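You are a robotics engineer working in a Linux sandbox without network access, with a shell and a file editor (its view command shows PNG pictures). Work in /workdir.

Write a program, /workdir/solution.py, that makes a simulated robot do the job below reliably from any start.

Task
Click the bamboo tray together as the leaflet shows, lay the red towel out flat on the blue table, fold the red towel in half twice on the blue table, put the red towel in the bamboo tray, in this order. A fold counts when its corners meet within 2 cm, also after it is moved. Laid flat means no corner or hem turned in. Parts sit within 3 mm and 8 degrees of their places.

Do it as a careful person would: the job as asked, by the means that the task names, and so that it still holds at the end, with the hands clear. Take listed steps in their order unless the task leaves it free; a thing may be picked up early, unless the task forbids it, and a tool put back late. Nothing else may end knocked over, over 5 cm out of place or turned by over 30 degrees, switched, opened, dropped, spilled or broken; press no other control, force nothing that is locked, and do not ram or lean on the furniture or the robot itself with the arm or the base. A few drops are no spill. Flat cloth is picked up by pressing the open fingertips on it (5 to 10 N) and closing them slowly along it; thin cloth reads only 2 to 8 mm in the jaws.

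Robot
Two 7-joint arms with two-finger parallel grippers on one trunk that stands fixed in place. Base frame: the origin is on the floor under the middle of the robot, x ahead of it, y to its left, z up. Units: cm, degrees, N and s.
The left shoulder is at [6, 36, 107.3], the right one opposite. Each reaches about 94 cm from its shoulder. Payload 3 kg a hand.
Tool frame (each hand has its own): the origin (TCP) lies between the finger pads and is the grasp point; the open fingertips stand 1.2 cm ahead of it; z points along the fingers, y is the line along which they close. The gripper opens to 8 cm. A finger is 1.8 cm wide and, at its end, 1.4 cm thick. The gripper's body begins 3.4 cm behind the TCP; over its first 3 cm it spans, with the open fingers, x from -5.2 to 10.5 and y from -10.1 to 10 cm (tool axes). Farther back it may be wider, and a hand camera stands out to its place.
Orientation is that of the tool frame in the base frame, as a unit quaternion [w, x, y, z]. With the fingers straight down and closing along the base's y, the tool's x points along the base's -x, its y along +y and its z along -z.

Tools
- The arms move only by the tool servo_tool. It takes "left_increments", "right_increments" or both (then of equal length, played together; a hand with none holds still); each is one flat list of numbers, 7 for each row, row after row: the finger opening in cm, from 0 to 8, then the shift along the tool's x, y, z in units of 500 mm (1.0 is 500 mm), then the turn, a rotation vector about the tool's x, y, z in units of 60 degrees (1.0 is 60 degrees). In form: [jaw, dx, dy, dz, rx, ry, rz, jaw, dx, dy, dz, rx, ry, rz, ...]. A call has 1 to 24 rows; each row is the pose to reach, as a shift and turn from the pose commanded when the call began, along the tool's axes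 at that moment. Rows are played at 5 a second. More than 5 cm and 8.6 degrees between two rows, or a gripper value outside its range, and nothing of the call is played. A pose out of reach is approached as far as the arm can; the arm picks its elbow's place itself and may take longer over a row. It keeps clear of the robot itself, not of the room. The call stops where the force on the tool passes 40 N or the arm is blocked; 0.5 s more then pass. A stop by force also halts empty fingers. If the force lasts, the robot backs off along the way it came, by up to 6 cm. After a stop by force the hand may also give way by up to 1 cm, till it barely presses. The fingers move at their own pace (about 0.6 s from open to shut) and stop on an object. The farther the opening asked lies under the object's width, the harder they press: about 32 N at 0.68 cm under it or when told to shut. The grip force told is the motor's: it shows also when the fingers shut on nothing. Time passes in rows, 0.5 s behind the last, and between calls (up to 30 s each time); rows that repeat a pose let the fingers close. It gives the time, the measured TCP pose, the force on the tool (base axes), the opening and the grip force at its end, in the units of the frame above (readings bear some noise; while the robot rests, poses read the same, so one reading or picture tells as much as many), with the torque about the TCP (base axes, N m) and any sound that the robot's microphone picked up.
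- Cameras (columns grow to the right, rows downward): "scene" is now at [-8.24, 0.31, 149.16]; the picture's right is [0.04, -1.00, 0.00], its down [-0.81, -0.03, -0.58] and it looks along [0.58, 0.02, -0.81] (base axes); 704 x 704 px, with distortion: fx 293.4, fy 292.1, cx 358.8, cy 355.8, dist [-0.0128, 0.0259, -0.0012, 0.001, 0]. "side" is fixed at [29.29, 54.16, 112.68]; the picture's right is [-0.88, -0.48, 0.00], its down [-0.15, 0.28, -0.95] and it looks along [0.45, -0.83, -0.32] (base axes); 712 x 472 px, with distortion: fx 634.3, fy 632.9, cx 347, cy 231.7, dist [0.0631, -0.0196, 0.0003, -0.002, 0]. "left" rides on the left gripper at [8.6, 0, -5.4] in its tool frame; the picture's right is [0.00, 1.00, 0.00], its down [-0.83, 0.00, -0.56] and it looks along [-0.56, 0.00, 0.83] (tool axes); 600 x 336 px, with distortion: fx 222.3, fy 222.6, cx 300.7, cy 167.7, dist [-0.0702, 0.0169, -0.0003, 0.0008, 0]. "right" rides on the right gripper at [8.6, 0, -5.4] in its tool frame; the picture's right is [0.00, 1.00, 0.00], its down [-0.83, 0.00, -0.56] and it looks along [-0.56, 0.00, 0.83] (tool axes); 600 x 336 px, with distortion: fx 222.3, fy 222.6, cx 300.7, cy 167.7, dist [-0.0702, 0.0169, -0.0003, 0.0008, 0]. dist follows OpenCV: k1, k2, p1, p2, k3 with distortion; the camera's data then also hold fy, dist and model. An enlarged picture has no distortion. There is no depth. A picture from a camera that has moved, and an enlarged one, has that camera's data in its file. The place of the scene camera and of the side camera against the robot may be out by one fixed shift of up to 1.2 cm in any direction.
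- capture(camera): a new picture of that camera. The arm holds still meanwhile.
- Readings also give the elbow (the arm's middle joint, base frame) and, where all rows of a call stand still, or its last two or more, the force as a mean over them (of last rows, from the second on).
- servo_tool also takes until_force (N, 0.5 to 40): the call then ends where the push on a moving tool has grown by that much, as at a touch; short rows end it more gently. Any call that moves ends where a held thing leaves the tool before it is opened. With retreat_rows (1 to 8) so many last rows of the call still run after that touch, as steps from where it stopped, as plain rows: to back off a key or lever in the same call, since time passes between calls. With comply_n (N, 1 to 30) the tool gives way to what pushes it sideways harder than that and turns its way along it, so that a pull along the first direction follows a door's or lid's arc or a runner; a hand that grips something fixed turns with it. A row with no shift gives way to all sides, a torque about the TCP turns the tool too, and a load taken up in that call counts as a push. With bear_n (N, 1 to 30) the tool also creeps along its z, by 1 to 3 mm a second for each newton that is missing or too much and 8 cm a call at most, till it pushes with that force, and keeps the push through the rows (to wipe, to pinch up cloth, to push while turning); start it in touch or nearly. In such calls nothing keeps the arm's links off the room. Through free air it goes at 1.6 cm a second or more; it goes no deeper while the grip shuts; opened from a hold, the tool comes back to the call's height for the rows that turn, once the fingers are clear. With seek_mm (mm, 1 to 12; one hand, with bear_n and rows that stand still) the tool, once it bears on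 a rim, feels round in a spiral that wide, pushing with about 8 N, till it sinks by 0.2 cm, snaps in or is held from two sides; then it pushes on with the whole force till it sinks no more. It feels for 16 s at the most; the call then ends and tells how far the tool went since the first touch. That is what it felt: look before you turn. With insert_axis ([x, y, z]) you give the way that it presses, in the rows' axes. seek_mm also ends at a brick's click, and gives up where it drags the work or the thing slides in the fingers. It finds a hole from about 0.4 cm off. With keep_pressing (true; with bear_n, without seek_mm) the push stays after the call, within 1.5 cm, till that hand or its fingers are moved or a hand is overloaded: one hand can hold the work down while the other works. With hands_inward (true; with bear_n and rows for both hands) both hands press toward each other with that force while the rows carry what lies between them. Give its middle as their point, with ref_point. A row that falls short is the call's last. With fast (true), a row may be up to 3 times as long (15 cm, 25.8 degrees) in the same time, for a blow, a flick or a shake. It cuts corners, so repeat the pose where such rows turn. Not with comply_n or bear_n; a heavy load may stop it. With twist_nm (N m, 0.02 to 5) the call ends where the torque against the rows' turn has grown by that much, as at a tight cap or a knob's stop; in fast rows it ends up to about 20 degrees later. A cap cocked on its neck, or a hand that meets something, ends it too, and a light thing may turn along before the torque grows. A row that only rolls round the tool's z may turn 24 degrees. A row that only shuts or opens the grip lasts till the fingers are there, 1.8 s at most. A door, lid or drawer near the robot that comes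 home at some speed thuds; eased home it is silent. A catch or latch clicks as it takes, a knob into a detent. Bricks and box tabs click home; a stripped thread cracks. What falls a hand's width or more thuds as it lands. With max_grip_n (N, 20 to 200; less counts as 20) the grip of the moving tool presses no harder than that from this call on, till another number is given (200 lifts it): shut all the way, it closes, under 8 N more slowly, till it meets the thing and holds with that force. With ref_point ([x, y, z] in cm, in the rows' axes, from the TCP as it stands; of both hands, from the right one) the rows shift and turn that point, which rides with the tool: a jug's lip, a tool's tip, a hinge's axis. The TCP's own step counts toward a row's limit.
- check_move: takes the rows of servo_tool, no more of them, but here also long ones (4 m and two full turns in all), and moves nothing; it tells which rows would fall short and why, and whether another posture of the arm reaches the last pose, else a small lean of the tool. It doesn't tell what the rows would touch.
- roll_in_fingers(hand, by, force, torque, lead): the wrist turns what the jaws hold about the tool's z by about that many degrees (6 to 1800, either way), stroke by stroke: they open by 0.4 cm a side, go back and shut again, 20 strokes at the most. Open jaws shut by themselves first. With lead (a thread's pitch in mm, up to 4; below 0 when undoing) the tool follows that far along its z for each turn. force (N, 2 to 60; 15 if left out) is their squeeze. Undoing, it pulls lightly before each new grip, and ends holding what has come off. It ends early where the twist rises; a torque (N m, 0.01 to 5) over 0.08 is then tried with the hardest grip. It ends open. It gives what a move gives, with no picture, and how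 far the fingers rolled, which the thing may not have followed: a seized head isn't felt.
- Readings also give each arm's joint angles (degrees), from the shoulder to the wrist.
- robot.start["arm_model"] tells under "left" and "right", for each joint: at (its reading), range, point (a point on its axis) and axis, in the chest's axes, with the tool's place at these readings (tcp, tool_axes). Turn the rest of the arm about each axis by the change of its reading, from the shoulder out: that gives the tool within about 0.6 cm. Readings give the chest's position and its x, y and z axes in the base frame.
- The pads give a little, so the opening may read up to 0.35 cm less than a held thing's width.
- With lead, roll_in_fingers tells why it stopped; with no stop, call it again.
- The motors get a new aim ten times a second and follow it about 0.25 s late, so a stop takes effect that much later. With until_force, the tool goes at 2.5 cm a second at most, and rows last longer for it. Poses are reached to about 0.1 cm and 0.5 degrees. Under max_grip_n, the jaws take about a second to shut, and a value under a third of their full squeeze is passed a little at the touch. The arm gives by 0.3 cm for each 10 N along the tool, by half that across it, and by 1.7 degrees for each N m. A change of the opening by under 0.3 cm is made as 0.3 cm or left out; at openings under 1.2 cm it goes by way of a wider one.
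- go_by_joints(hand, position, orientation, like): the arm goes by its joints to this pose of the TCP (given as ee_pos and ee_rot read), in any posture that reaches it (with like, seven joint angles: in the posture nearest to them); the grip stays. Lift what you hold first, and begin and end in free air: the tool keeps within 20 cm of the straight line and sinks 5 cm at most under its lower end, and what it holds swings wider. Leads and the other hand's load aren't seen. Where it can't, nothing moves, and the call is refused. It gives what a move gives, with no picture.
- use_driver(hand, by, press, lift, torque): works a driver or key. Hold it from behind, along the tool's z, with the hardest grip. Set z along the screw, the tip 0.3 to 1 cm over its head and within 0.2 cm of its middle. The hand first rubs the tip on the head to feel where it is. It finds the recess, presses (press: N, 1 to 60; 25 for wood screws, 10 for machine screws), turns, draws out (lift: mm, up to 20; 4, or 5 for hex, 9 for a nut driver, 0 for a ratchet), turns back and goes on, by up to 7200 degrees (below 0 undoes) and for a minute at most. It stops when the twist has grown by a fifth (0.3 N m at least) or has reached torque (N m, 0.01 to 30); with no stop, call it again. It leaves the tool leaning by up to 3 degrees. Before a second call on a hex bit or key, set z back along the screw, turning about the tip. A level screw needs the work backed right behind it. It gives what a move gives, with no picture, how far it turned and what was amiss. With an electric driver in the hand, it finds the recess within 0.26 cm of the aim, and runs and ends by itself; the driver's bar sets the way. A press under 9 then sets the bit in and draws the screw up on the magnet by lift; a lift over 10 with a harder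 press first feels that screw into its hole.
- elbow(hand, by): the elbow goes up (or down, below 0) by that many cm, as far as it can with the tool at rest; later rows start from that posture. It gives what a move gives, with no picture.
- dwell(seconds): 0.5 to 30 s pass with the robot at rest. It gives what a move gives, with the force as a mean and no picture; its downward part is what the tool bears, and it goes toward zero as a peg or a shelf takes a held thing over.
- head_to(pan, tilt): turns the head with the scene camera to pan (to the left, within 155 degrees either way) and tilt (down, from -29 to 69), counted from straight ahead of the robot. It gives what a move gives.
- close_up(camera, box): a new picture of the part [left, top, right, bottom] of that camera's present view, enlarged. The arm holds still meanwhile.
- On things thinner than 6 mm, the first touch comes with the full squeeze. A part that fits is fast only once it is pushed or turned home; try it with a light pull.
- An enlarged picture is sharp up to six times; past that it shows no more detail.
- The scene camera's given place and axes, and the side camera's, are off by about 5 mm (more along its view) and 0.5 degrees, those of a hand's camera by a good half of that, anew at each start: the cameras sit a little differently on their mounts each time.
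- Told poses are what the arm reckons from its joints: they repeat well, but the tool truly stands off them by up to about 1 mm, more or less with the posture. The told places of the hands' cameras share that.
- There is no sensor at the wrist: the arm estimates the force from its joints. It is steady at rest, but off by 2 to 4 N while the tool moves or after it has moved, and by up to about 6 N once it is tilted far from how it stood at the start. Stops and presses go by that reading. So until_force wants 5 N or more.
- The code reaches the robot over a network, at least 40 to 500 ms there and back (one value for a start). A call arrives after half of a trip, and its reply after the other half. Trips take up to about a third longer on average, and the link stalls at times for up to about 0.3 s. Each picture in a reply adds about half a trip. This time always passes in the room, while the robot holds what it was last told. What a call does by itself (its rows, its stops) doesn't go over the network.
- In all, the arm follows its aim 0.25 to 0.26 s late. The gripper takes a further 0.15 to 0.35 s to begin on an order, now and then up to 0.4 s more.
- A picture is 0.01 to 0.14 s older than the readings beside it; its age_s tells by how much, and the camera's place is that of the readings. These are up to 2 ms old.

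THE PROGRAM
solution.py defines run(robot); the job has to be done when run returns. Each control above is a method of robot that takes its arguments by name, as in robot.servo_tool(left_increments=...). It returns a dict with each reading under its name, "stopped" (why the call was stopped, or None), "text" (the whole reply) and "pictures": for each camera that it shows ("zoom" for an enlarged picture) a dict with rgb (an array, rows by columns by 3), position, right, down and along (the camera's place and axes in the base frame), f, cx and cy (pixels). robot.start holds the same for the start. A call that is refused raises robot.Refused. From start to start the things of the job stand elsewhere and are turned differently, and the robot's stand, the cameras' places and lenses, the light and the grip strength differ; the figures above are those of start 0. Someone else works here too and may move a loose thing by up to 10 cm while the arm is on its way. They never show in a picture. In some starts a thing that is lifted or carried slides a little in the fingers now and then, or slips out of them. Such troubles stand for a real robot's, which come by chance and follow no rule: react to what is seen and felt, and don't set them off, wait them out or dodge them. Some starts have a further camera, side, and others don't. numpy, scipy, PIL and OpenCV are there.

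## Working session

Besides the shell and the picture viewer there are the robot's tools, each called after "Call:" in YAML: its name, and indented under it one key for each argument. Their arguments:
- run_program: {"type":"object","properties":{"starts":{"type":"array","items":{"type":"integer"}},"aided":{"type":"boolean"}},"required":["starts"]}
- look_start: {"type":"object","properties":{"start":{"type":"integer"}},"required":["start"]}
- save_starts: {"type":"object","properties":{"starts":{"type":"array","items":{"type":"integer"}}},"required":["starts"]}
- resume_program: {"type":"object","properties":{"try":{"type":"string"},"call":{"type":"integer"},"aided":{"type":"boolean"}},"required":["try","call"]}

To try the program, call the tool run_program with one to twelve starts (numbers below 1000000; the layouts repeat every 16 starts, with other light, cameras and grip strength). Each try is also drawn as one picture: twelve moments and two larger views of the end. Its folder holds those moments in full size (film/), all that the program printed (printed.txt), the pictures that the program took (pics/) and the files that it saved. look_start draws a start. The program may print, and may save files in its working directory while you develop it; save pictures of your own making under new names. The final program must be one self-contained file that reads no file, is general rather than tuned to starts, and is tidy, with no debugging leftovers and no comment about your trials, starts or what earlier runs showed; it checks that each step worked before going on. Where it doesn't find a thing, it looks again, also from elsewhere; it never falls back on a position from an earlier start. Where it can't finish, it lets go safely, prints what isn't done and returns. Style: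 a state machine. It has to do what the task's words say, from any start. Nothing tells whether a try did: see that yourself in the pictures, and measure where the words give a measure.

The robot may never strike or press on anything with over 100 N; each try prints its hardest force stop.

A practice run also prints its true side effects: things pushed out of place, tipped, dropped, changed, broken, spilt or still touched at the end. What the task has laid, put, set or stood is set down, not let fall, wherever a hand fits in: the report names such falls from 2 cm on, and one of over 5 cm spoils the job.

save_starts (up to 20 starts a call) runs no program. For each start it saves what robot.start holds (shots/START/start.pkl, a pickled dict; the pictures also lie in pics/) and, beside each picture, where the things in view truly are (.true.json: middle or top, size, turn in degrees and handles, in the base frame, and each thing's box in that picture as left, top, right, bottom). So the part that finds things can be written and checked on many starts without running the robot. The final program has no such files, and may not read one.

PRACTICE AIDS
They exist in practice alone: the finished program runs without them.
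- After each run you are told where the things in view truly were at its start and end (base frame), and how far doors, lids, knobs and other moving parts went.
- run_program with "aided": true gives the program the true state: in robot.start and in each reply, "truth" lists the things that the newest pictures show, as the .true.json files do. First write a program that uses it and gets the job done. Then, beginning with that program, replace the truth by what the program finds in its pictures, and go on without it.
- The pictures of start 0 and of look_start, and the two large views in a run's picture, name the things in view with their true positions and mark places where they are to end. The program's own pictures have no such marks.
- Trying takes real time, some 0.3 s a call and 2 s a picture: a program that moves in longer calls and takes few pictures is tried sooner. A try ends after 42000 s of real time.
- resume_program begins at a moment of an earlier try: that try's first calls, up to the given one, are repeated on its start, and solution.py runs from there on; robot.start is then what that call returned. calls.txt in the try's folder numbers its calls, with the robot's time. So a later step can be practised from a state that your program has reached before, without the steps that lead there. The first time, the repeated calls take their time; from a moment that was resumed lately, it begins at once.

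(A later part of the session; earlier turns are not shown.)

Call:
run_program:
  starts: [416,418,419,420,421,422,423,425,426,427,429,431]
  aided: true

```text
start 416: the program ran to its end; ended at 868 s after 360 calls; force stops 0; side effects: tt sign on the floor; picture: runs/048_start416/film.png
truly, at the start (base frame, cm): bamboo tray middle [73.0, -53.0, 75.7], turned -104.0 degrees; back board middle [76.8, -27.6, 76.6], turned -92.0 degrees; name block middle [67.9, -29.5, 76.1], turned -69.0 degrees; black side rail middle [76.1, -12.9, 74.8], turned -117.0 degrees; black side rail middle [51.1, -20.6, 74.8], turned -170.0 degrees; red towel middle [68.8, 11.5, 74.1], its own corners [[49.5, -12.9, 74.1], [84.3, -14.3, 76.0], [87.9, 34.9, 74.1], [52.5, 37.0, 74.1]], 100% lying open; blue table top [81.5, -15.0, 74.0], turned -90.0 degrees; bamboo tray top [73.0, -53.0, 74.6], turned -104.0 degrees; leaflet middle [96.3, -13.3, 87.3], turned -94.0 degrees
truly, at the end (base frame, cm): bamboo tray middle [59.0, -47.6, 75.7], turned -102.0 degrees; back board middle [74.0, -50.9, 77.2], turned -102.0 degrees; name block middle [34.2, -45.0, 0.6], turned -61.0 degrees; black side rail middle [76.1, -12.9, 74.8], turned -117.0 degrees; black side rail middle [51.1, -20.6, 74.8], turned -170.0 degrees; red towel middle [68.9, 23.3, 74.1], its own corners [[49.7, -1.1, 74.1], [84.8, -3.1, 74.1], [88.0, 46.7, 74.1], [52.5, 48.8, 74.1]], 100% lying open; blue table top [81.5, -15.0, 74.0], turned -90.0 degrees; bamboo tray top [59.0, -47.6, 74.6], turned -102.0 degrees
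align: dropped
align: dropped
draw_towel_aside: the block is not in sight
draw_towel_aside: the block is not in sight
draw_towel_aside: the block is not in sight
draw_towel_aside: the block is not in sight
draw_towel_aside: the block is not in sight
draw_towel_aside: the block is not in sight
draw_towel_aside: the block is not in sight
draw_towel_aside: the block is not in sight
draw_towel_aside: the block is not in sight
draw_towel_aside: the block is not in sight
Not done: click in the block, click in the rail, click in the rail, lay the towel flat, fold it, fold it again, put it in the tray.

start 418: the program ran to its end; ended at 567 s after 318 calls; force stops 1, the hardest at 43 N; side effects: none; picture: runs/048_start418/film.png
truly, at the start (base frame, cm): bamboo tray middle [66.9, -37.5, 75.7], turned 35.0 degrees; back board middle [64.8, -7.1, 76.6], turned -109.0 degrees; name block middle [71.9, -3.6, 76.2], turned -118.0 degrees; black side rail middle [50.4, -4.5, 74.8], turned 86.0 degrees; black side rail middle [49.9, -11.4, 74.8], turned 86.0 degrees; red towel middle [63.8, 24.8, 74.1], its own corners [[45.8, -0.7, 74.1], [81.2, -0.6, 74.1], [81.4, 49.2, 74.1], [45.9, 49.3, 74.1]], 100% lying open; blue table top [76.5, 0.0, 74.0], turned -90.0 degrees; bamboo tray top [66.9, -37.5, 74.6], turned 35.0 degrees
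truly, at the end (base frame, cm): bamboo tray middle [54.9, -47.1, 75.7], turned 0.0 degrees; back board middle [54.8, -31.7, 77.2], turned 180.0 degrees; name block middle [55.0, -62.5, 76.7], turned -179.0 degrees; black side rail middle [66.6, -47.1, 78.2], turned 0.0 degrees; black side rail middle [43.2, -47.2, 78.2], turned -180.0 degrees; red towel middle [63.8, 24.8, 74.1], its own corners [[45.8, -0.7, 74.1], [81.2, -0.6, 74.1], [81.4, 49.2, 74.1], [45.9, 49.3, 74.1]], 100% lying open; blue table top [76.5, 0.0, 74.0], turned -90.0 degrees; bamboo tray top [54.9, -47.1, 74.6], turned 0.0 degrees
align: dropped
align: the board sits askew in the fingers
align: dropped
align: dropped
align: dropped
insert: the rail has not clicked home

start 419: the program ran to its end; ended at 672 s after 354 calls; force stops 0; side effects: none; picture: runs/048_start419/film.png
truly, at the start (base frame, cm): bamboo tray middle [64.5, -40.5, 75.7], turned 79.0 degrees; back board middle [78.5, -9.9, 76.6], turned -61.0 degrees; name block middle [50.6, -4.5, 76.2], turned -173.0 degrees; black side rail middle [58.4, -17.8, 74.8], turned -100.0 degrees; red towel middle [64.2, 21.8, 74.2], its own corners [[52.9, -6.9, 74.1], [86.9, 1.2, 74.4], [75.5, 49.8, 74.1], [41.0, 41.4, 74.1]], 100% lying open; blue table top [76.5, -5.0, 74.0], turned -90.0 degrees; bamboo tray top [64.5, -40.5, 74.6], turned 79.0 degrees
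truly, at the end (base frame, cm): bamboo tray middle [54.7, -47.3, 75.7], turned 2.0 degrees; back board middle [54.3, -31.8, 77.2], turned -178.0 degrees; name block middle [55.2, -62.7, 76.7], turned -178.0 degrees; black side rail middle [66.4, -46.9, 78.2], turned -178.0 degrees; black side rail middle [43.0, -47.6, 78.2], turned 2.0 degrees; red towel middle [64.3, 33.3, 74.1], its own corners [[53.3, 4.5, 74.1], [87.4, 12.7, 74.1], [75.4, 60.0, 74.1], [41.0, 52.9, 74.1]], 100% lying open; blue table top [76.5, -5.0, 74.0], turned -90.0 degrees; bamboo tray top [54.7, -47.3, 74.6], turned 2.0 degrees
pick: what the hand held has slipped out of it
align: dropped
align: dropped
pick: the rail is not squarely in the fingers
pick: what the hand held has slipped out of it
align: dropped
pick: what the hand held has slipped out of it
align: what the hand held has slipped out of it
stand_up: what the hand held has slipped out of it

start 420: the program ran to its end; ended at 490 s after 247 calls; force stops 0; side effects: none; picture: runs/048_start420/film.png
truly, at the start (base frame, cm): bamboo tray middle [60.2, -40.1, 75.7], turned 30.0 degrees; back board middle [67.3, -5.2, 76.6], turned -83.0 degrees; name block middle [72.2, -3.0, 76.1], turned -103.0 degrees; black side rail middle [46.3, -0.1, 74.8], turned -93.0 degrees; black side rail middle [57.2, -9.5, 74.8], turned 180.0 degrees; red towel middle [59.0, 20.1, 75.9], its own corners [[49.6, 30.2, 76.2], [51.1, 10.4, 74.1], [70.0, 12.7, 74.5], [70.1, 26.8, 74.1]], 23% lying open; blue table top [71.5, 0.0, 74.0], turned -90.0 degrees; bamboo tray top [60.2, -40.1, 74.6], turned 30.0 degrees; leaflet middle [92.3, 0.7, 87.3], turned -95.0 degrees
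truly, at the end (base frame, cm): bamboo tray middle [50.0, -47.2, 75.7], turned 0.0 degrees; back board middle [49.9, -31.8, 77.2], turned 180.0 degrees; name block middle [50.1, -62.6, 76.7], turned -179.0 degrees; black side rail middle [38.3, -47.2, 78.2], turned -180.0 degrees; black side rail middle [61.7, -47.1, 78.2], turned 0.0 degrees; red towel middle [59.0, 20.1, 75.9], its own corners [[49.6, 30.2, 76.2], [51.1, 10.4, 74.1], [70.0, 12.7, 74.5], [70.1, 26.8, 74.1]], 23% lying open; blue table top [71.5, 0.0, 74.0], turned -90.0 degrees; bamboo tray top [50.0, -47.2, 74.6], turned 0.0 degrees
align: dropped
align: dropped
align: dropped
align: dropped

start 421: the program ran to its end; ended at 531 s after 263 calls; force stops 1, the hardest at 40 N; side effects: none; picture: runs/048_start421/film.png
truly, at the start (base frame, cm): bamboo tray middle [57.3, -37.8, 75.7], turned 75.0 degrees; back board middle [73.8, -6.5, 76.6], turned -96.0 degrees; name block middle [67.5, -9.2, 76.1], turned -56.0 degrees; black side rail middle [49.1, -0.9, 74.8], turned -136.0 degrees; black side rail middle [54.4, -14.7, 74.8], turned 115.0 degrees; red towel middle [57.6, 24.2, 74.1], its own corners [[47.7, -5.0, 75.8], [81.3, 4.8, 75.2], [67.5, 52.7, 74.1], [33.5, 42.6, 73.8]], 100% lying open; blue table top [71.5, 0.0, 74.0], turned -90.0 degrees; bamboo tray top [57.3, -37.8, 74.6], turned 75.0 degrees; leaflet middle [91.1, 0.8, 87.3], turned -85.0 degrees
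truly, at the end (base frame, cm): bamboo tray middle [50.0, -47.0, 75.7], turned 1.0 degrees; back board middle [49.8, -31.6, 77.2], turned -180.0 degrees; name block middle [50.3, -62.4, 76.7], turned -178.0 degrees; black side rail middle [61.7, -46.8, 78.2], turned 1.0 degrees; black side rail middle [38.3, -47.1, 78.2], turned -179.0 degrees; red towel middle [57.6, 35.9, 74.1], its own corners [[47.5, 6.4, 74.1], [80.6, 16.4, 75.8], [67.6, 64.5, 74.1], [33.5, 54.4, 73.8]], 100% lying open; blue table top [71.5, 0.0, 74.0], turned -90.0 degrees; bamboo tray top [50.0, -47.0, 74.6], turned 1.0 degrees
align: dropped
align: dropped
align: dropped
align: dropped

start 422: the program ran to its end; ended at 409 s after 235 calls; force stops 0; side effects: none; picture: runs/048_start422/film.png
truly, at the start (base frame, cm): bamboo tray middle [71.5, -47.8, 75.7], turned 87.0 degrees; back board middle [75.6, -14.5, 76.6], turned -64.0 degrees; name block middle [59.4, -23.1, 76.1], turned -168.0 degrees; black side rail middle [68.0, 1.6, 74.8], turned -95.0 degrees; black side rail middle [59.7, -13.1, 74.8], turned 65.0 degrees; red towel middle [64.0, 15.1, 75.9], its own corners [[54.6, 25.2, 76.2], [56.1, 5.4, 74.1], [75.0, 7.8, 74.5], [75.1, 21.8, 74.1]], 23% lying open; blue table top [76.5, -5.0, 74.0], turned -90.0 degrees; bamboo tray top [71.5, -47.8, 74.6], turned 87.0 degrees; leaflet middle [92.9, 1.9, 87.3], turned -83.0 degrees
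truly, at the end (base frame, cm): bamboo tray middle [54.7, -47.4, 75.7], turned 1.0 degrees; back board middle [54.4, -32.0, 77.2], turned -179.0 degrees; name block middle [55.1, -62.9, 76.7], turned -178.0 degrees; black side rail middle [43.0, -47.7, 78.2], turned 1.0 degrees; black side rail middle [66.4, -47.2, 78.2], turned -179.0 degrees; red towel middle [64.0, 15.1, 75.9], its own corners [[54.6, 25.2, 76.2], [56.1, 5.4, 74.1], [75.0, 7.8, 74.5], [75.1, 21.8, 74.1]], 23% lying open; blue table top [76.5, -5.0, 74.0], turned -90.0 degrees; bamboo tray top [54.7, -47.4, 74.6], turned 1.0 degrees
align: dropped
align: dropped
align: dropped
align: dropped

start 423: the program ran to its end; ended at 574 s after 314 calls; force stops 0; side effects: none; picture: runs/048_start423/film.png
truly, at the start (base frame, cm): bamboo tray middle [56.5, -39.9, 75.7], turned 6.0 degrees; back board middle [71.9, -5.4, 76.6], turned -70.0 degrees; name block middle [62.8, -3.0, 76.1], turned 10.0 degrees; black side rail middle [57.9, -12.4, 74.8], turned -43.0 degrees; black side rail middle [48.9, 0.1, 74.8], turned -88.0 degrees; red towel middle [59.0, 15.0, 75.9], its own corners [[49.7, 25.1, 76.2], [51.1, 5.4, 74.1], [70.0, 7.7, 74.5], [70.1, 21.8, 74.1]], 23% lying open; blue table top [71.5, -5.0, 74.0], turned -90.0 degrees; bamboo tray top [56.5, -39.9, 74.6], turned 6.0 degrees; leaflet middle [89.5, -12.6, 87.3], turned -82.0 degrees
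truly, at the end (base frame, cm): bamboo tray middle [51.2, -50.9, 75.7], turned 1.0 degrees; back board middle [50.9, -35.5, 77.2], turned -179.0 degrees; name block middle [51.6, -66.3, 76.7], turned 1.0 degrees; black side rail middle [62.9, -50.6, 78.2], turned -179.0 degrees; black side rail middle [39.5, -51.2, 78.2], turned -179.0 degrees; red towel middle [59.0, 15.0, 75.9], its own corners [[49.7, 25.1, 76.2], [51.1, 5.4, 74.1], [70.0, 7.7, 74.5], [70.1, 21.8, 74.1]], 23% lying open; blue table top [71.5, -5.0, 74.0], turned -90.0 degrees; bamboo tray top [51.2, -50.9, 74.6], turned 1.0 degrees
align: dropped
align: dropped
align: dropped
align: dropped

start 425: the program ran to its end; ended at 886 s after 440 calls; force stops 1, the hardest at 40 N; side effects: none; picture: runs/048_start425/film.png
truly, at the start (base frame, cm): bamboo tray middle [68.0, -25.5, 75.7], turned -90.0 degrees; back board middle [76.1, 1.4, 76.6], turned -78.0 degrees; name block middle [71.3, -9.1, 76.1], turned -176.0 degrees; black side rail middle [64.1, 10.3, 74.8], turned 99.0 degrees; black side rail middle [51.6, -5.8, 75.7], turned -83.0 degrees; red towel middle [64.0, 25.0, 75.9], its own corners [[54.7, 35.1, 76.2], [56.1, 15.4, 74.1], [75.0, 17.7, 74.5], [75.1, 31.8, 74.1]], 23% lying open; blue table top [76.5, 5.0, 74.0], turned -90.0 degrees; bamboo tray top [68.0, -25.5, 74.6], turned -90.0 degrees
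truly, at the end (base frame, cm): bamboo tray middle [55.0, -42.3, 75.7], turned 0.0 degrees; back board middle [55.1, -26.9, 77.2], turned 0.0 degrees; name block middle [54.8, -57.7, 76.7], turned -1.0 degrees; black side rail middle [66.7, -42.4, 78.2], turned 0.0 degrees; black side rail middle [43.3, -42.2, 78.2], turned 179.0 degrees; red towel middle [63.7, 44.0, 75.3], its own corners [[43.6, 46.2, 74.1], [56.3, 25.4, 74.1], [80.0, 32.8, 74.1], [77.5, 49.3, 74.1]], 47% lying open; blue table top [76.5, 5.0, 74.0], turned -90.0 degrees; bamboo tray top [55.0, -42.3, 74.6], turned 0.0 degrees
draw_tray_near: the hand does not get down to the tray
align: dropped
pick: the block is not squarely in the fingers
pick: the block is not squarely in the fingers
pick: the block is not squarely in the fingers
pick: the block is not squarely in the fingers
align: dropped
stand_up: what the hand held has slipped out of it
align: dropped
align: dropped

start 426: the program ran to its end; ended at 431 s after 249 calls; force stops 0; side effects: none; picture: runs/048_start426/film.png
truly, at the start (base frame, cm): bamboo tray middle [61.8, -47.8, 75.7], turned 172.0 degrees; back board middle [72.8, -8.7, 76.6], turned -81.0 degrees; name block middle [80.6, -15.3, 76.1], turned 27.0 degrees; black side rail middle [53.4, -20.7, 74.8], turned -115.0 degrees; black side rail middle [58.3, -5.4, 74.8], turned 95.0 degrees; red towel middle [64.0, 10.1, 75.9], its own corners [[54.6, 20.2, 76.2], [56.1, 0.4, 74.1], [75.0, 2.7, 74.5], [75.1, 16.8, 74.1]], 23% lying open; blue table top [76.5, -10.0, 74.0], turned -90.0 degrees; bamboo tray top [61.8, -47.8, 74.6], turned 172.0 degrees
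truly, at the end (base frame, cm): bamboo tray middle [55.0, -47.5, 75.7], turned 180.0 degrees; back board middle [55.0, -62.9, 77.2], turned -180.0 degrees; name block middle [55.1, -32.1, 76.7], turned -1.0 degrees; black side rail middle [66.7, -47.5, 78.2], turned 180.0 degrees; black side rail middle [43.3, -47.5, 78.2], turned 0.0 degrees; red towel middle [64.0, 10.1, 75.9], its own corners [[54.6, 20.2, 76.2], [56.1, 0.4, 74.1], [75.0, 2.7, 74.5], [75.1, 16.8, 74.1]], 23% lying open; blue table top [76.5, -10.0, 74.0], turned -90.0 degrees; bamboo tray top [55.0, -47.5, 74.6], turned 180.0 degrees
align: dropped
align: dropped
align: what the hand held has slipped out of it
align: dropped
align: dropped

start 427: the program ran to its end; ended at 974 s after 544 calls; force stops 2, the hardest at 40 N; side effects: none; picture: runs/048_start427/film.png
truly, at the start (base frame, cm): bamboo tray middle [62.7, -31.3, 75.7], turned 179.0 degrees; back board middle [76.5, 0.2, 76.6], turned -80.0 degrees; name block middle [84.3, -12.3, 76.1], turned 156.0 degrees; black side rail middle [63.3, -7.7, 74.8], turned -103.0 degrees; black side rail middle [58.7, 2.6, 74.8], turned -69.0 degrees; red towel middle [64.0, 20.0, 75.9], its own corners [[54.7, 30.1, 76.2], [56.1, 10.4, 74.1], [75.0, 12.7, 74.5], [75.1, 26.8, 74.1]], 23% lying open; blue table top [76.5, 0.0, 74.0], turned -90.0 degrees; bamboo tray top [62.7, -31.3, 74.6], turned 179.0 degrees
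truly, at the end (base frame, cm): bamboo tray middle [62.8, -26.8, 75.7], turned 176.0 degrees; back board middle [61.9, -42.2, 77.2], turned 177.0 degrees; name block middle [63.9, -11.4, 76.7], turned 176.0 degrees; black side rail middle [51.2, -26.1, 78.2], turned 176.0 degrees; black side rail middle [52.9, -26.2, 76.3], turned -3.0 degrees; red towel middle [63.3, 38.0, 75.3], its own corners [[43.4, 38.8, 74.1], [56.0, 19.9, 74.1], [80.7, 28.6, 74.1], [76.0, 42.3, 74.1]], 45% lying open; blue table top [76.5, 0.0, 74.0], turned -90.0 degrees; bamboo tray top [62.8, -26.8, 74.6], turned 176.0 degrees
align: dropped
pick: the board is not squarely in the fingers
pick: the board is not squarely in the fingers
stand_up: what the hand held has slipped out of it
pick: the board is not squarely in the fingers
insert: the board has not gone down into its slot
insert: the board has not gone down into its slot
align: dropped
align: dropped
align: what the hand held has slipped out of it
pick: what the hand held has slipped out of it
align: what the hand held has slipped out of it
draw_towel_aside: the rail is not in sight
draw_towel_aside: the rail is not in sight
draw_towel_aside: the rail is not in sight
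draw_towel_aside: the rail is not in sight
draw_towel_aside: the rail is not in sight
draw_towel_aside: the rail is not in sight
draw_towel_aside: the rail is not in sight
draw_towel_aside: the rail is not in sight
draw_towel_aside: the rail is not in sight
draw_towel_aside: the rail is not in sight
Not done: click in the rail, lay the towel flat, fold it, fold it again, put it in the tray.

start 429: the program ran to its end; ended at 528 s after 284 calls; force stops 0; side effects: none; picture: runs/048_start429/film.png
truly, at the start (base frame, cm): bamboo tray middle [68.3, -33.5, 75.7], turned -17.0 degrees; back board middle [77.5, -0.6, 76.6], turned -86.0 degrees; name block middle [74.1, 3.6, 76.1], turned 92.0 degrees; black side rail middle [56.3, 10.6, 74.8], turned -84.0 degrees; black side rail middle [56.9, -6.3, 74.8], turned -111.0 degrees; red towel middle [64.0, 25.1, 75.9], its own corners [[54.6, 35.2, 76.2], [56.1, 15.4, 74.1], [75.0, 17.8, 74.5], [75.1, 31.8, 74.1]], 23% lying open; blue table top [76.5, 5.0, 74.0], turned -90.0 degrees; bamboo tray top [68.3, -33.5, 74.6], turned -17.0 degrees
truly, at the end (base frame, cm): bamboo tray middle [55.0, -41.9, 75.7], turned 0.0 degrees; back board middle [55.0, -26.5, 77.2], turned 0.0 degrees; name block middle [55.0, -57.3, 76.7], turned 0.0 degrees; black side rail middle [66.7, -41.9, 78.2], turned 180.0 degrees; black side rail middle [43.3, -41.9, 78.2], turned 180.0 degrees; red towel middle [64.0, 25.1, 75.9], its own corners [[54.6, 35.2, 76.2], [56.1, 15.4, 74.1], [75.0, 17.8, 74.5], [75.1, 31.8, 74.1]], 23% lying open; blue table top [76.5, 5.0, 74.0], turned -90.0 degrees; bamboo tray top [55.0, -41.9, 74.6], turned 0.0 degrees
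align: dropped
align: dropped
align: dropped
pick: the fingers do not get down round the rail
align: dropped

start 431: the program ran to its end; ended at 529 s after 328 calls; force stops 0; side effects: tt rail1 on the floor; picture: runs/048_start431/film.png
truly, at the start (base frame, cm): bamboo tray middle [67.3, -50.4, 75.7], turned -105.0 degrees; back board middle [76.5, -15.4, 76.6], turned -115.0 degrees; name block middle [62.4, -28.2, 76.1], turned 123.0 degrees; black side rail middle [52.8, -10.1, 74.8], turned 79.0 degrees; black side rail middle [48.9, -25.7, 74.8], turned 131.0 degrees; red towel middle [64.0, 5.1, 75.9], its own corners [[54.6, 15.2, 76.2], [56.1, -4.6, 74.1], [75.0, -2.3, 74.5], [75.1, 11.8, 74.1]], 23% lying open; blue table top [76.5, -15.0, 74.0], turned -90.0 degrees; bamboo tray top [67.3, -50.4, 74.6], turned -105.0 degrees
truly, at the end (base frame, cm): bamboo tray middle [61.1, -49.3, 75.7], turned -106.0 degrees; back board middle [75.9, -53.5, 77.2], turned -105.0 degrees; name block middle [46.3, -45.0, 76.7], turned -106.0 degrees; black side rail middle [57.9, -60.5, 78.2], turned -106.0 degrees; black side rail middle [56.9, -4.4, 0.8], turned 124.0 degrees; red towel middle [63.1, 23.4, 75.3], its own corners [[43.3, 24.5, 74.1], [57.6, 4.6, 74.1], [79.4, 13.2, 74.1], [75.7, 27.6, 74.1]], 45% lying open; blue table top [76.5, -15.0, 74.0], turned -90.0 degrees; bamboo tray top [61.1, -49.3, 74.6], turned -106.0 degrees
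align: dropped
align: dropped
stand_up: what the hand held has slipped out of it
stand_up: what the hand held has slipped out of it
align: dropped
draw_towel_aside: the rail is not in sight
draw_towel_aside: the rail is not in sight
draw_towel_aside: the rail is not in sight
draw_towel_aside: the rail is not in sight
draw_towel_aside: the rail is not in sight
draw_towel_aside: the rail is not in sight
draw_towel_aside: the rail is not in sight
draw_towel_aside: the rail is not in sight
draw_towel_aside: the rail is not in sight
draw_towel_aside: the rail is not in sight
Not done: click in the rail, lay the towel flat, fold it, fold it again, put it in the tray.
```

```bash
cd /workdir; F='seen|low |eased|slid |swung|left holds|right holds|joints|tray in view|effort|seated|draw_tray_near|recover'; echo 416; grep -vE "$F" runs/048_start416/log.txt | awk '/DROP block/{p=1} p' | head -8 | cut -c1-200; echo 431; grep -vE "$F" runs/048_start431/log.txt | awk '/== pick 3/{p=1} p' | head -40 | cut -c1-220; echo 427;  grep -vE "low |eased|slid |swung|left holds|right holds|joints|tray in view|effort|seated|draw_tray_near|recover" runs/048_start427/log.txt | tac | awk '/TROUBLE what the hand/{c++} c<1' | tac | head -24 | cut -c1-240
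```

```text
416
 416.6 DROP block [ 44.64 -44.16  82.21] [-14.75   0.     8.21]
 416.6 TROUBLE dropped
 416.6 == find_again 1 0
 419.3      ! {'fast': True} ['heard: thud, thud'] [] 
 424.4      ! {'fast': True} ['right hand out of reach, approached as far as the arm can: row 4 (row 4: joint 2, 4 at its end (1 is at the sh'] [('right', array([3.44, 5.79]))] [('right', [32.68, -45.
 425.3      ! {} ['right hand out of reach, approached as far as the arm can: row 1 (row 1: joint 2, 4 at its end (1 is at the sh'] [('right', array([3.44, 5.79]))] [('right', [32.68, -45.66, 99.07], 
 432.4   near 51
 432.4 == find_parts 1 0
431
427
 741.0 == find_again 2 0
 749.7   near 81 (np.float64(0.62), array([ 56.16, -26.37,  75.6 ]), np.True_, 'err [ 0.27 -0.93 -1.41] yaw -4.1 tilt 180/94.0')
 749.7 == pick 2 0
 749.7   grasp 9.53 room -0.75 3.60 [ 52.9  -28.38  75.95] [0. 0. 0.] 73.67
 754.9   close 82 1.04 [-1.95  0.02 -0.34] err [-1.43 -0.91 -1.23] yaw 0.7 tilt 180/94.0
 754.9   grasp 8.83 room -0.70 3.60 [ 53.1  -24.28  75.95] [0. 0. 0.] 73.76
 754.9 == shove 2 0
 760.5   shoved [ 53.1  -24.28  76.12] [ 55.05 -18.35  76.38] [0. 0. 0.] 1.03 [7. 0. 0.] [ 55.07 -18.42  75.82] [-2.   1.9 -0.1]
 761.6 == find_again 2 0
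 769.3   near 84
 769.3 == find_parts 2 0
 772.8   seen 86 rail 1.06 [62.33 -5.34 75.  ] True err [ 0.08  0.07 -0.02] yaw -0.4 tilt 94/94.0
 772.8 == pick 2 0
 772.8   grasp 7.33 room -0.46 3.60 [61.05 -8.31 75.35] [ 0. -0.  0.] -28.12
 782.5   close 87 1.03 [-0.   -0.   -0.01] err [ 0.08  0.07 -0.09] yaw -0.3 tilt 94/94.0
 782.5   grasp 7.65 room -0.53 3.60 [62.26 -8.27 75.35] [ 0. -0.  0.] -27.59
 782.5 == shove 2 0
 793.7   shoved [62.26 -8.27 75.52] [56.3  -6.41 75.78] [0. 0. 0.] 1.58 [ 1.91 10.83  0.  ] [58.31  4.34 75.61] [-3.  -2.3  7.7]
 794.9 == find_again 2 0
 805.6   near 89 (np.float64(1.22), array([64.32,  5.36, 75.  ]), np.True_, 'err [ 0.19  0.07 -0.03] yaw -0.2 tilt 94/94.0')
 805.6 == pick 2 0
 805.6   grasp 0.02 room 2.25 3.60 [64.26  2.37 75.35] [ 0. -0.  0.] -34.60
 811.2   close 90 1.16 [-0.03 -0.01  0.  ] err [ 0.15  0.07 -0.13] yaw -0.3 tilt 94/94.0
 811.2   grasp 0.02 room 2.29 3.60 [64.23  2.47 75.35] [ 0. -0.  0.] -34.75
```

```bash
cd /workdir; grep -A3 "shoved" runs/048*/log.txt | grep -E "shoved|tray in view" | sed 's/runs\/048_start//; s/\/log.txt//' | cut -c1-190; grep -h "its limit" runs/048*/log.txt | cut -c1-170
```

```text
416: 106.9   shoved [ 87.48 -54.26  75.2 ] [ 87.48 -54.26  75.2 ] [ -5.25 -23.42   0.  ] 0.68 [-10.34   3.76   0.  ] [ 78.13 -50.75  75.67] [ 6.8 -1.8 19.3]
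416- 110.6   tray in view 16 1.41 [-8.56 -0.15  2.51] err [-0.1  -0.02 -0.07] yaw 0.4 tilt 0/0.0
416: 172.6   shoved [ 79.18 -51.04  75.2 ] [ 79.18 -51.04  75.2 ] [ -2.42 -11.75   0.  ] 1.74 [ 2.   -3.46  0.  ] [ 81.34 -54.44  75.48] [2.8 4.7 5.2]
416- 176.6   tray in view 26 1.40 [ 0.02 -0.01  0.  ] err [-0.08 -0.03 -0.07] yaw 0.4 tilt 0/0.0
416: 199.1   shoved [ 81.27 -54.37  75.2 ] [ 81.27 -54.37  75.2 ] [ -2.85 -11.66   0.  ] 1.24 [0.69 3.94 0.  ] [ 82.11 -50.42  75.51] [-1.4  0.3  7.5]
416- 203.1   tray in view 29 1.41 [ 0.02 -0.01 -0.  ] err [-0.08 -0.03 -0.07] yaw 0.4 tilt 0/0.0
416: 224.3   shoved [ 82.07 -50.43  75.2 ] [ 82.07 -50.43  75.2 ] [ -2.24 -11.79   0.  ] 1.34 [0.69 3.94 0.  ] [ 82.93 -46.46  75.58] [ 0.  -3.4  5.6]
416- 228.1   tray in view 32 1.41 [ 0.02 -0.01 -0.01] err [-0.08 -0.03 -0.07] yaw 0.4 tilt 0/0.0
416: 251.4   shoved [ 82.86 -46.5   75.2 ] [ 82.86 -46.5   75.2 ] [ -1.62 -11.89   0.  ] 1.23 [-0.69 -3.94  0.  ] [ 82.26 -50.4   75.51] [2.3 1.7 7.6]
416- 255.2   tray in view 35 1.41 [ 0.01 -0.01 -0.  ] err [-0.09 -0.03 -0.07] yaw 0.4 tilt 0/0.0
416: 278.6   shoved [ 82.27 -50.36  75.2 ] [ 82.27 -50.36  75.2 ] [ -2.22 -11.79   0.  ] 1.25 [0.69 3.94 0.  ] [ 83.15 -46.48  75.48] [-0.9 -1.3  7.3]
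416- 282.6   tray in view 38 1.41 [ 0.01 -0.01 -0.01] err [-0.09 -0.03 -0.07] yaw 0.4 tilt 0/0.0
416: 306.1   shoved [ 83.11 -46.53  75.2 ] [ 83.11 -46.53  75.2 ] [ -1.62 -11.89   0.  ] 1.23 [-0.69 -3.94  0.  ] [ 82.54 -50.42  75.49] [3.  2.7 5.5]
416- 310.2   tray in view 41 1.41 [ 0.02 -0.   -0.01] err [-0.08 -0.02 -0.07] yaw 0.4 tilt 0/0.0
418: 201.8   shoved [ 73.41 -47.24  75.8 ] [ 73.41 -47.24  75.8 ] [ 0. -0.  0.] 1.49 [-2.    3.46  0.  ] [ 71.49 -43.98  75.81] [-0.1 -2.2  4.7]
418- 205.5   tray in view 29 1.57 [-0.05  0.13 -0.04] err [-0.04  0.09 -0.07] yaw -0.2 tilt 0/0.0
419:  98.2   shoved [81.82 -7.93 75.2 ] [81.82 -7.93 75.2 ] [  8.33 -22.51   0.  ] 1.95 [-11.   0.   0.] [71.88 -7.61 75.59] [ 9.1  0.4 19.9]
423: 191.9   shoved [ 57.71 -52.84  75.8 ] [ 57.71 -52.84  75.8 ] [ 0. -0.  0.] 0.51 [-1.22  6.89  0.  ] [ 56.56 -45.98  75.54] [ 1.  -1.9  0.1]
423- 198.1   tray in view 27 1.67 [-0.05  0.11  0.11] err [-0.13  0.11 -0.07] yaw -0.9 tilt 0/0.0
423: 217.7   shoved [ 57.53 -52.4   75.8 ] [ 57.53 -52.4   75.8 ] [ 0. -0.  0.] 0.98 [3.5  6.06 0.  ] [ 61.   -46.29  75.53] [-0.8 -1.4 -0.5]
423- 221.2   tray in view 30 1.66 [-0.04  0.11  0.11] err [-0.13  0.11 -0.07] yaw -0.9 tilt 0/0.0
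423: 240.7   shoved [ 58.08 -50.74  75.8 ] [ 58.08 -50.74  75.8 ] [ 0. -0.  0.] 2.52 [2.   3.46 0.  ] [ 60.12 -47.34  75.95] [-1.1 -2.3  3.9]
423- 244.3   tray in view 33 1.60 [-0.04  0.09  0.12] err [-0.13  0.1  -0.07] yaw -0.9 tilt 0/0.0
425: 185.5   shoved [49.3  -3.83 78.2 ] [49.3  -3.83 78.2 ] [0. 0. 0.] 0.70 [3.5  6.06 0.  ] [49.32 -3.82 77.62] [ 1.5 -0.3  0.6]
425- 194.5   tray in view 26 1.58 [ 0.03 -0.44 -0.67] err [ 0.03 -0.05 -0.07] yaw -0.2 tilt 0/0.0
425: 246.0   shoved [51.86 -3.02 78.2 ] [51.86 -3.02 78.2 ] [0. 0. 0.] 0.83 [3.5  6.06 0.  ] [51.84 -3.03 77.67] [1.4 0.8 1.1]
425- 255.4   tray in view 32 1.58 [ 0.02 -0.44 -0.66] err [ 0.02 -0.05 -0.07] yaw -0.2 tilt 0/0.0
425: 281.4   shoved [50.45 -2.96 78.2 ] [50.45 -2.96 78.2 ] [0. 0. 0.] 1.11 [-0.69  3.94  0.  ] [50.47 -2.86 77.65] [ 0.3 -0.5  0.3]
425- 290.5   tray in view 35 1.59 [ 0.01 -0.44 -0.66] err [ 0.02 -0.05 -0.07] yaw -0.2 tilt 0/0.0
425: 346.8   shoved [51.99 -2.52 78.2 ] [51.99 -2.52 78.2 ] [0. 0. 0.] 1.32 [0.69 3.94 0.  ] [51.96 -2.51 77.62] [-0.3  0.5  0.2]
425- 355.8   tray in view 41 1.58 [ 0.02 -0.44 -0.67] err [ 0.03 -0.05 -0.07] yaw -0.2 tilt 0/0.0
425: 607.4   shoved [ 63.74 -14.47  76.12] [ 59.94 -19.42  76.38] [ 0. -0.  0.] 2.18 [ 5.5  -9.53  0.  ] [ 65.45 -28.86  76.24] [-1.4  1.5  8.9]
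425- 611.1   tray in view 64 1.60 [-0.05 -0.5   0.82] err [ 0.09 -0.04 -0.07] yaw -0.4 tilt 0/0.0
427: 105.6   shoved [ 62.37 -42.85  75.8 ] [ 62.37 -42.85  75.8 ] [0. 0. 0.] 0.56 [ 1.91 10.83  0.  ] [ 64.33 -32.03  75.38] [-1.7  0.6  0.9]
427- 109.2   tray in view 17 1.61 [-0.01 -0.01  0.02] err [ 0.05  0.04 -0.07] yaw 0.1 tilt 0/0.0
427: 155.5   shoved [ 62.6  -44.29  75.8 ] [ 62.6  -44.29  75.8 ] [0. 0. 0.] -0.70 [ 1.91 10.83  0.  ] [ 64.11 -35.79  75.83] [-0.1  0.2  0.4]
427- 160.3   tray in view 23 1.65 [-3.65  0.36  1.02] err [ 0.03  0.03 -0.07] yaw 0.1 tilt 0/0.0
427: 180.9   shoved [ 63.85 -38.75  75.8 ] [ 63.85 -38.75  75.8 ] [0. 0. 0.] 0.91 [1.22 6.89 0.  ] [ 65.19 -31.93  75.81] [-2.2 -2.2  8.4]
427- 186.1   tray in view 26 1.65 [ 0.01 -0.04  0.03] err [ 0.03 -0.01 -0.07] yaw 0.1 tilt 0/0.0
427: 245.2   shoved [61.59 -5.5  75.2 ] [61.59 -5.5  75.2 ] [0. 0. 0.] 0.99 [2.   3.46 0.  ] [63.57 -2.1  76.32] [-3.1 -1.4  5.1]
427- 255.5   tray in view 32 1.55 [ 0.01 -0.03  0.01] err [ 0.04 -0.   -0.07] yaw 0.1 tilt 0/0.0
427: 760.5   shoved [ 53.1  -24.28  76.12] [ 55.05 -18.35  76.38] [0. 0. 0.] 1.03 [7. 0. 0.] [ 55.07 -18.42  75.82] [-2.   1.9 -0.1]
427- 764.2   tray in view 83 1.61 [ 0.   -0.02 -0.05] err [ 0.08  0.06 -0.07] yaw -0.7 tilt 0/0.0
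427: 793.7   shoved [62.26 -8.27 75.52] [56.3  -6.41 75.78] [0. 0. 0.] 1.58 [ 1.91 10.83  0.  ] [58.31  4.34 75.61] [-3.  -2.3  7.7]
427- 799.5   tray in view 88 1.64 [ 0.01 -0.03 -0.06] err [ 0.08  0.05 -0.07] yaw -0.7 tilt 0/0.0
429: 182.2   shoved [ 62.75 -44.69  75.8 ] [ 62.75 -44.69  75.8 ] [0. 0. 0.] 1.29 [5.36 4.5  0.  ] [ 68.1  -40.38  75.73] [-3.8 -3.7  7.7]
429- 186.0   tray in view 25 1.55 [-0.04  0.5   0.48] err [-0.1   0.13 -0.07] yaw -0.0 tilt 0/0.0
431: 202.4   shoved [ 51.29 -46.31  75.8 ] [ 51.29 -46.31  75.8 ] [0. 0. 0.] 2.33 [4. 0. 0.] [ 55.42 -46.37  75.82] [-1.7 -1.1  5. ]
431- 212.1   tray in view 25 1.51 [-0.15 -0.   -0.04] err [-0.21 -0.07 -0.07] yaw 0.2 tilt 0/0.0
 493.6      ! {} ['stopped in row 7 (right hand): the force on the tool passed its limit at 43 N (the readings are from after the'] [('right', array([1.56, 0.11]))] [('ri
 351.1      ! {} ['stopped in row 1 (right hand): the force on the tool passed its limit at 40 N (the readings are from after the'] [] 
 215.7      ! {} ['stopped in row 1 (right hand): the force on the tool passed its limit at 40 N (the readings are from after the'] [] 
  80.5      ! {} ['stopped in row 1 (right hand): the force on the tool passed its limit at 40 N (the readings are from after the'] [] 
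 155.5      ! {'bear_n': 6} ['stopped in row 13 (right hand): the force on the tool passed its limit at 40 N (the readings are from after th'] [] 
```

```bash
cd /workdir; F='low |eased|slid |swung|left holds|right holds|joints|tray in view|effort|seated|draw_tray_near|recover|grasp'; echo 431; grep -vE "$F" runs/048_start431/log.txt | awk '/== pick 2/{p=1} p' | head -42 | cut -c1-170; echo 425; grep -vE "$F" runs/048_start425/log.txt | awk '/== find_parts 1/{p=1} p' | head -48 | cut -c1-170
```

```text
431
 304.3 == pick 2 0
 313.8   close 36 1.04 [-0.09 -0.02  0.02] err [ 0.03  0.06 -0.17] yaw -0.6 tilt 94/94.0
 319.9   gripped 1.13 34.90 [-1.3 -1.2 -0.3]
 321.3 == stand_up 2 0
 322.9      ! {} ['heard: thud', 'stopped in row 5 (right hand): the held thing left the tool; the commanded pose is now the measured one'] [('right', array([12.89, 37.69
 322.9 TROUBLE what the hand held has slipped out of it
 322.9 == find_again 2 0
 325.5      ! {'fast': True} ['heard: thud'] [] 
 331.0   near 38 (np.float64(0.55), array([ 55.14, -36.58,  75.6 ]), np.True_, 'err [ -9.65  -0.94 -23.13] yaw -3.0 tilt 94/94.0')
 331.0 == find_parts 2 0
 334.0   seen 40 rail 1.33 [ 52.15 -11.72  75.  ] True err [ 0.16  0.07 -0.06] yaw 0.3 tilt 94/94.0
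 334.0 == pick 2 0
 341.9   close 41 1.21 [-0.12 -0.01  0.  ] err [ 0.03  0.06 -0.16] yaw 0.2 tilt 94/94.0
 348.1   gripped 1.13 34.80 [-0.5 -1.2  0.8]
 349.6 == stand_up 2 0
 376.9 == align 2 0
 381.3 DROP rail [ 60.54 -37.44  90.14] [-4.05 10.77 16.14]
 381.3 TROUBLE dropped
 381.3 == find_again 2 0
 389.9   near 43 (np.float64(1.23), array([ 62.51, -48.35,  75.6 ]), np.True_, 'err [ 0.03  0.06 -0.15] yaw 0.3 tilt 94/94.0')
 389.9 == pick 2 0
 395.1   close 44 1.21 [-0.03 -0.   -0.03] err [ 0.01  0.06 -0.17] yaw 0.7 tilt 94/94.0
 401.2   gripped 1.13 34.40 [-0.5 -0.9  0. ]
 402.6 == stand_up 2 0
 429.1 == align 2 0
 438.9   held 46 0.83 [-0.18  0.08  0.03  0.02] before err [ 0.03  0.07 -0.18] yaw -0.1 tilt 1/0.1 after err [-0.16 -0.01 -0.21] yaw -0.1 tilt 1/0.1
 438.9 == insert 2 0
 446.2   sought [-0.06  0.01  0.13 -0.11 -0.5  -0.17] [-0.7 -1.6  1.6] ['the right tool went since the first touch: [-0.09, -0.01, -0.82]', 'stopped in row 3 (right hand)
 448.0   pressed 12 [-0.11  0.02  0.15 -0.11 -0.5  -0.17] [-4.1  0.5 11.5]
 449.8      ! {'bear_n': 22} ['heard: snap'] [] 
 449.8   pressed 22 [-0.11  0.    0.25 -0.11 -0.5  -0.17] [-7.8  2.1 22.7]
 452.9      ! {} [] [('right', array([0.98, 0.  ]))] [('right', [57.89, -60.56, 86.24], [-31, 22, 5, 123, -4, 34, -7])]
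 454.1 == find_parts 3 0
 456.9 == draw_towel_aside 3 0
 456.9   towel 53 0.23 [19.28 20.37 17.06 16.  ] [ 6.62  2.19 13.12 12.  ] 0.46
 456.9    seen [56.55 14.75 55.55 -4.5  75.8  -2.25 72.55 14.5 ] true [54.6, 15.2, 76.2, 56.1, -4.6, 74.1, 75.0, -2.3, 74.5, 75.1, 11.8, 74.1] 80.20 0.23
 467.2     down [(np.float64(0.42), np.float64(8.1))] 
 470.9     bore [(array([65.2 , 24.66, 74.44]), np.float64(4.6), 1.27)]
 471.9 == find_parts 3 0
 474.5 == draw_towel_aside 3 0
 474.5   towel 59 0.38 [23.09 25.11 24.19 23.56] [ 2.81  1.75  1.5  18.94] 2.28
 474.5    seen [48.3  18.75 56.05 -3.   80.3   3.5  70.8  25.75] true [48.1, 18.7, 74.1, 56.2, -3.3, 74.1, 80.2, 3.1, 74.1, 75.6, 18.4, 74.1] 78.90 0.39
425
 127.7 == find_parts 1 0
 132.6   seen 21 block 1.02 [47.92 -3.99 74.  ] False err [-22.56   7.99   0.  ] yaw 4.2 tilt 0/0.0
 132.6 == pick 1 0
 149.6   close 22 0.82 [ 3.09 -0.53 -0.24] err [-19.51   7.38   0.  ] yaw 3.9 tilt 0/0.0
 149.6   near 22 (np.float64(0.83), array([54.69, -3.54, 74.  ]), np.False_, 'err [-15.41   8.31   0.  ] yaw 6.8 tilt 0/0.0')
 158.5      ! {} [] [('right', array([0.82, 0.34]))] [('right', [51.16, -3.78, 78.59], [2, 54, 47, 99, -54, 83, 69])]
 158.5   gripped 0.00 23.00 [-0.5  0.9 16.8]
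 160.9 TROUBLE the block is not squarely in the fingers
 160.9 == find_again 1 0
 170.4   near 24 (np.float64(1.17), array([50.01, -3.11, 74.  ]), np.False_, 'err [-20.23   8.93   0.  ] yaw 5.1 tilt 0/0.0')
 170.4 == pick 1 0
 176.6   close 25 1.11 [-0.81 -0.61 -0.26] err [-21.08   8.22   0.  ] yaw 4.9 tilt 0/0.0
 176.6 == shove 1 0
 185.5   shoved [49.3  -3.83 78.2 ] [49.3  -3.83 78.2 ] [0. 0. 0.] 0.70 [3.5  6.06 0.  ] [49.32 -3.82 77.62] [ 1.5 -0.3  0.6]
 186.5 == find_again 1 0
 199.9   near 27 (np.float64(1.16), array([50.07, -3.12, 74.  ]), np.False_, 'err [-20.32   8.59   0.  ] yaw 4.2 tilt 0/0.0')
 199.9 == pick 1 0
 207.4   close 28 1.09 [ 1.83 -0.57  1.36] err [-18.3    8.46   0.  ] yaw 5.6 tilt 0/0.0
 215.7      ! {} ['stopped in row 1 (right hand): the force on the tool passed its limit at 40 N (the readings are from after the'] [] 
 215.7   gripped 0.60 0.50 [ 2.4 -0.9 -0.4]
 216.8 TROUBLE the block is not squarely in the fingers
 216.8 == find_again 1 0
 226.2   near 30 (np.float64(1.15), array([51.69, -2.65, 74.  ]), np.False_, 'err [-18.49   9.19   0.  ] yaw 5.2 tilt 0/0.0')
 226.2 == pick 1 0
 234.0   close 31 0.92 [ 0.11 -0.39  1.85] err [-18.08   9.39   0.  ] yaw 7.1 tilt 0/0.0
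 234.0   near 31 (np.float64(0.93), array([51.93, -3.01, 74.  ]), np.False_, 'err [-18.    9.4   0. ] yaw 7.1 tilt 0/0.0')
 234.0 == shove 1 0
 246.0   shoved [51.86 -3.02 78.2 ] [51.86 -3.02 78.2 ] [0. 0. 0.] 0.83 [3.5  6.06 0.  ] [51.84 -3.03 77.67] [1.4 0.8 1.1]
 247.1 == find_again 1 0
 260.9   near 33 (np.float64(1.11), array([51.68, -2.7 , 74.  ]), np.False_, 'err [-18.53   9.1    0.  ] yaw 5.1 tilt 0/0.0')
 260.9 == pick 1 0
 269.3   close 34 0.92 [-1.26 -0.09  0.31] err [-19.73   9.11   0.  ] yaw 5.4 tilt 0/0.0
 269.3   near 34 (np.float64(0.92), array([50.45, -2.96, 74.  ]), np.False_, 'err [-19.73   9.12   0.  ] yaw 5.4 tilt 0/0.0')
 269.3 == shove 1 0
 281.4   shoved [50.45 -2.96 78.2 ] [50.45 -2.96 78.2 ] [0. 0. 0.] 1.11 [-0.69  3.94  0.  ] [50.47 -2.86 77.65] [ 0.3 -0.5  0.3]
 282.5 == find_again 1 0
 296.0   near 36 (np.float64(1.13), array([51.51, -2.67, 74.  ]), np.False_, 'err [-18.6    9.32   0.  ] yaw 5.6 tilt 0/0.0')
 296.0 == pick 1 0
 303.9   close 37 0.94 [-1.31 -0.41 -2.45] err [-20.27   8.05   0.  ] yaw 3.2 tilt 0/0.0
 303.9   near 37 (np.float64(0.92), array([51.76, -3.05, 74.  ]), np.False_, 'err [-18.17   9.39   0.  ] yaw 7.1 tilt 0/0.0')
 314.0   gripped 0.00 23.80 [ 0.8 -0.1 15.3]
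 316.3 TROUBLE the block is not squarely in the fingers
 316.3 == find_again 1 0
 319.1      ! {'fast': True} [] [('right', array([0.94, 0.26]))] [('right', [34.7, -50.33, 107.17], [-43, -44, 15, 156, 11, 67, -36])]
 326.7   near 39 (np.float64(1.2), array([51.51, -2.17, 74.  ]), np.False_, 'err [-18.7   9.5   0. ] yaw 4.6 tilt 0/0.0')
 326.7 == pick 1 0
 335.1   close 40 0.93 [ 0.43 -0.41  1.53] err [-18.02   9.58   0.  ] yaw 6.2 tilt 0/0.0
 335.1   near 40 (np.float64(0.97), array([53.04, -2.38, 74.  ]), np.False_, 'err [-16.92   9.61   0.  ] yaw 6.4 tilt 0/0.0')
```

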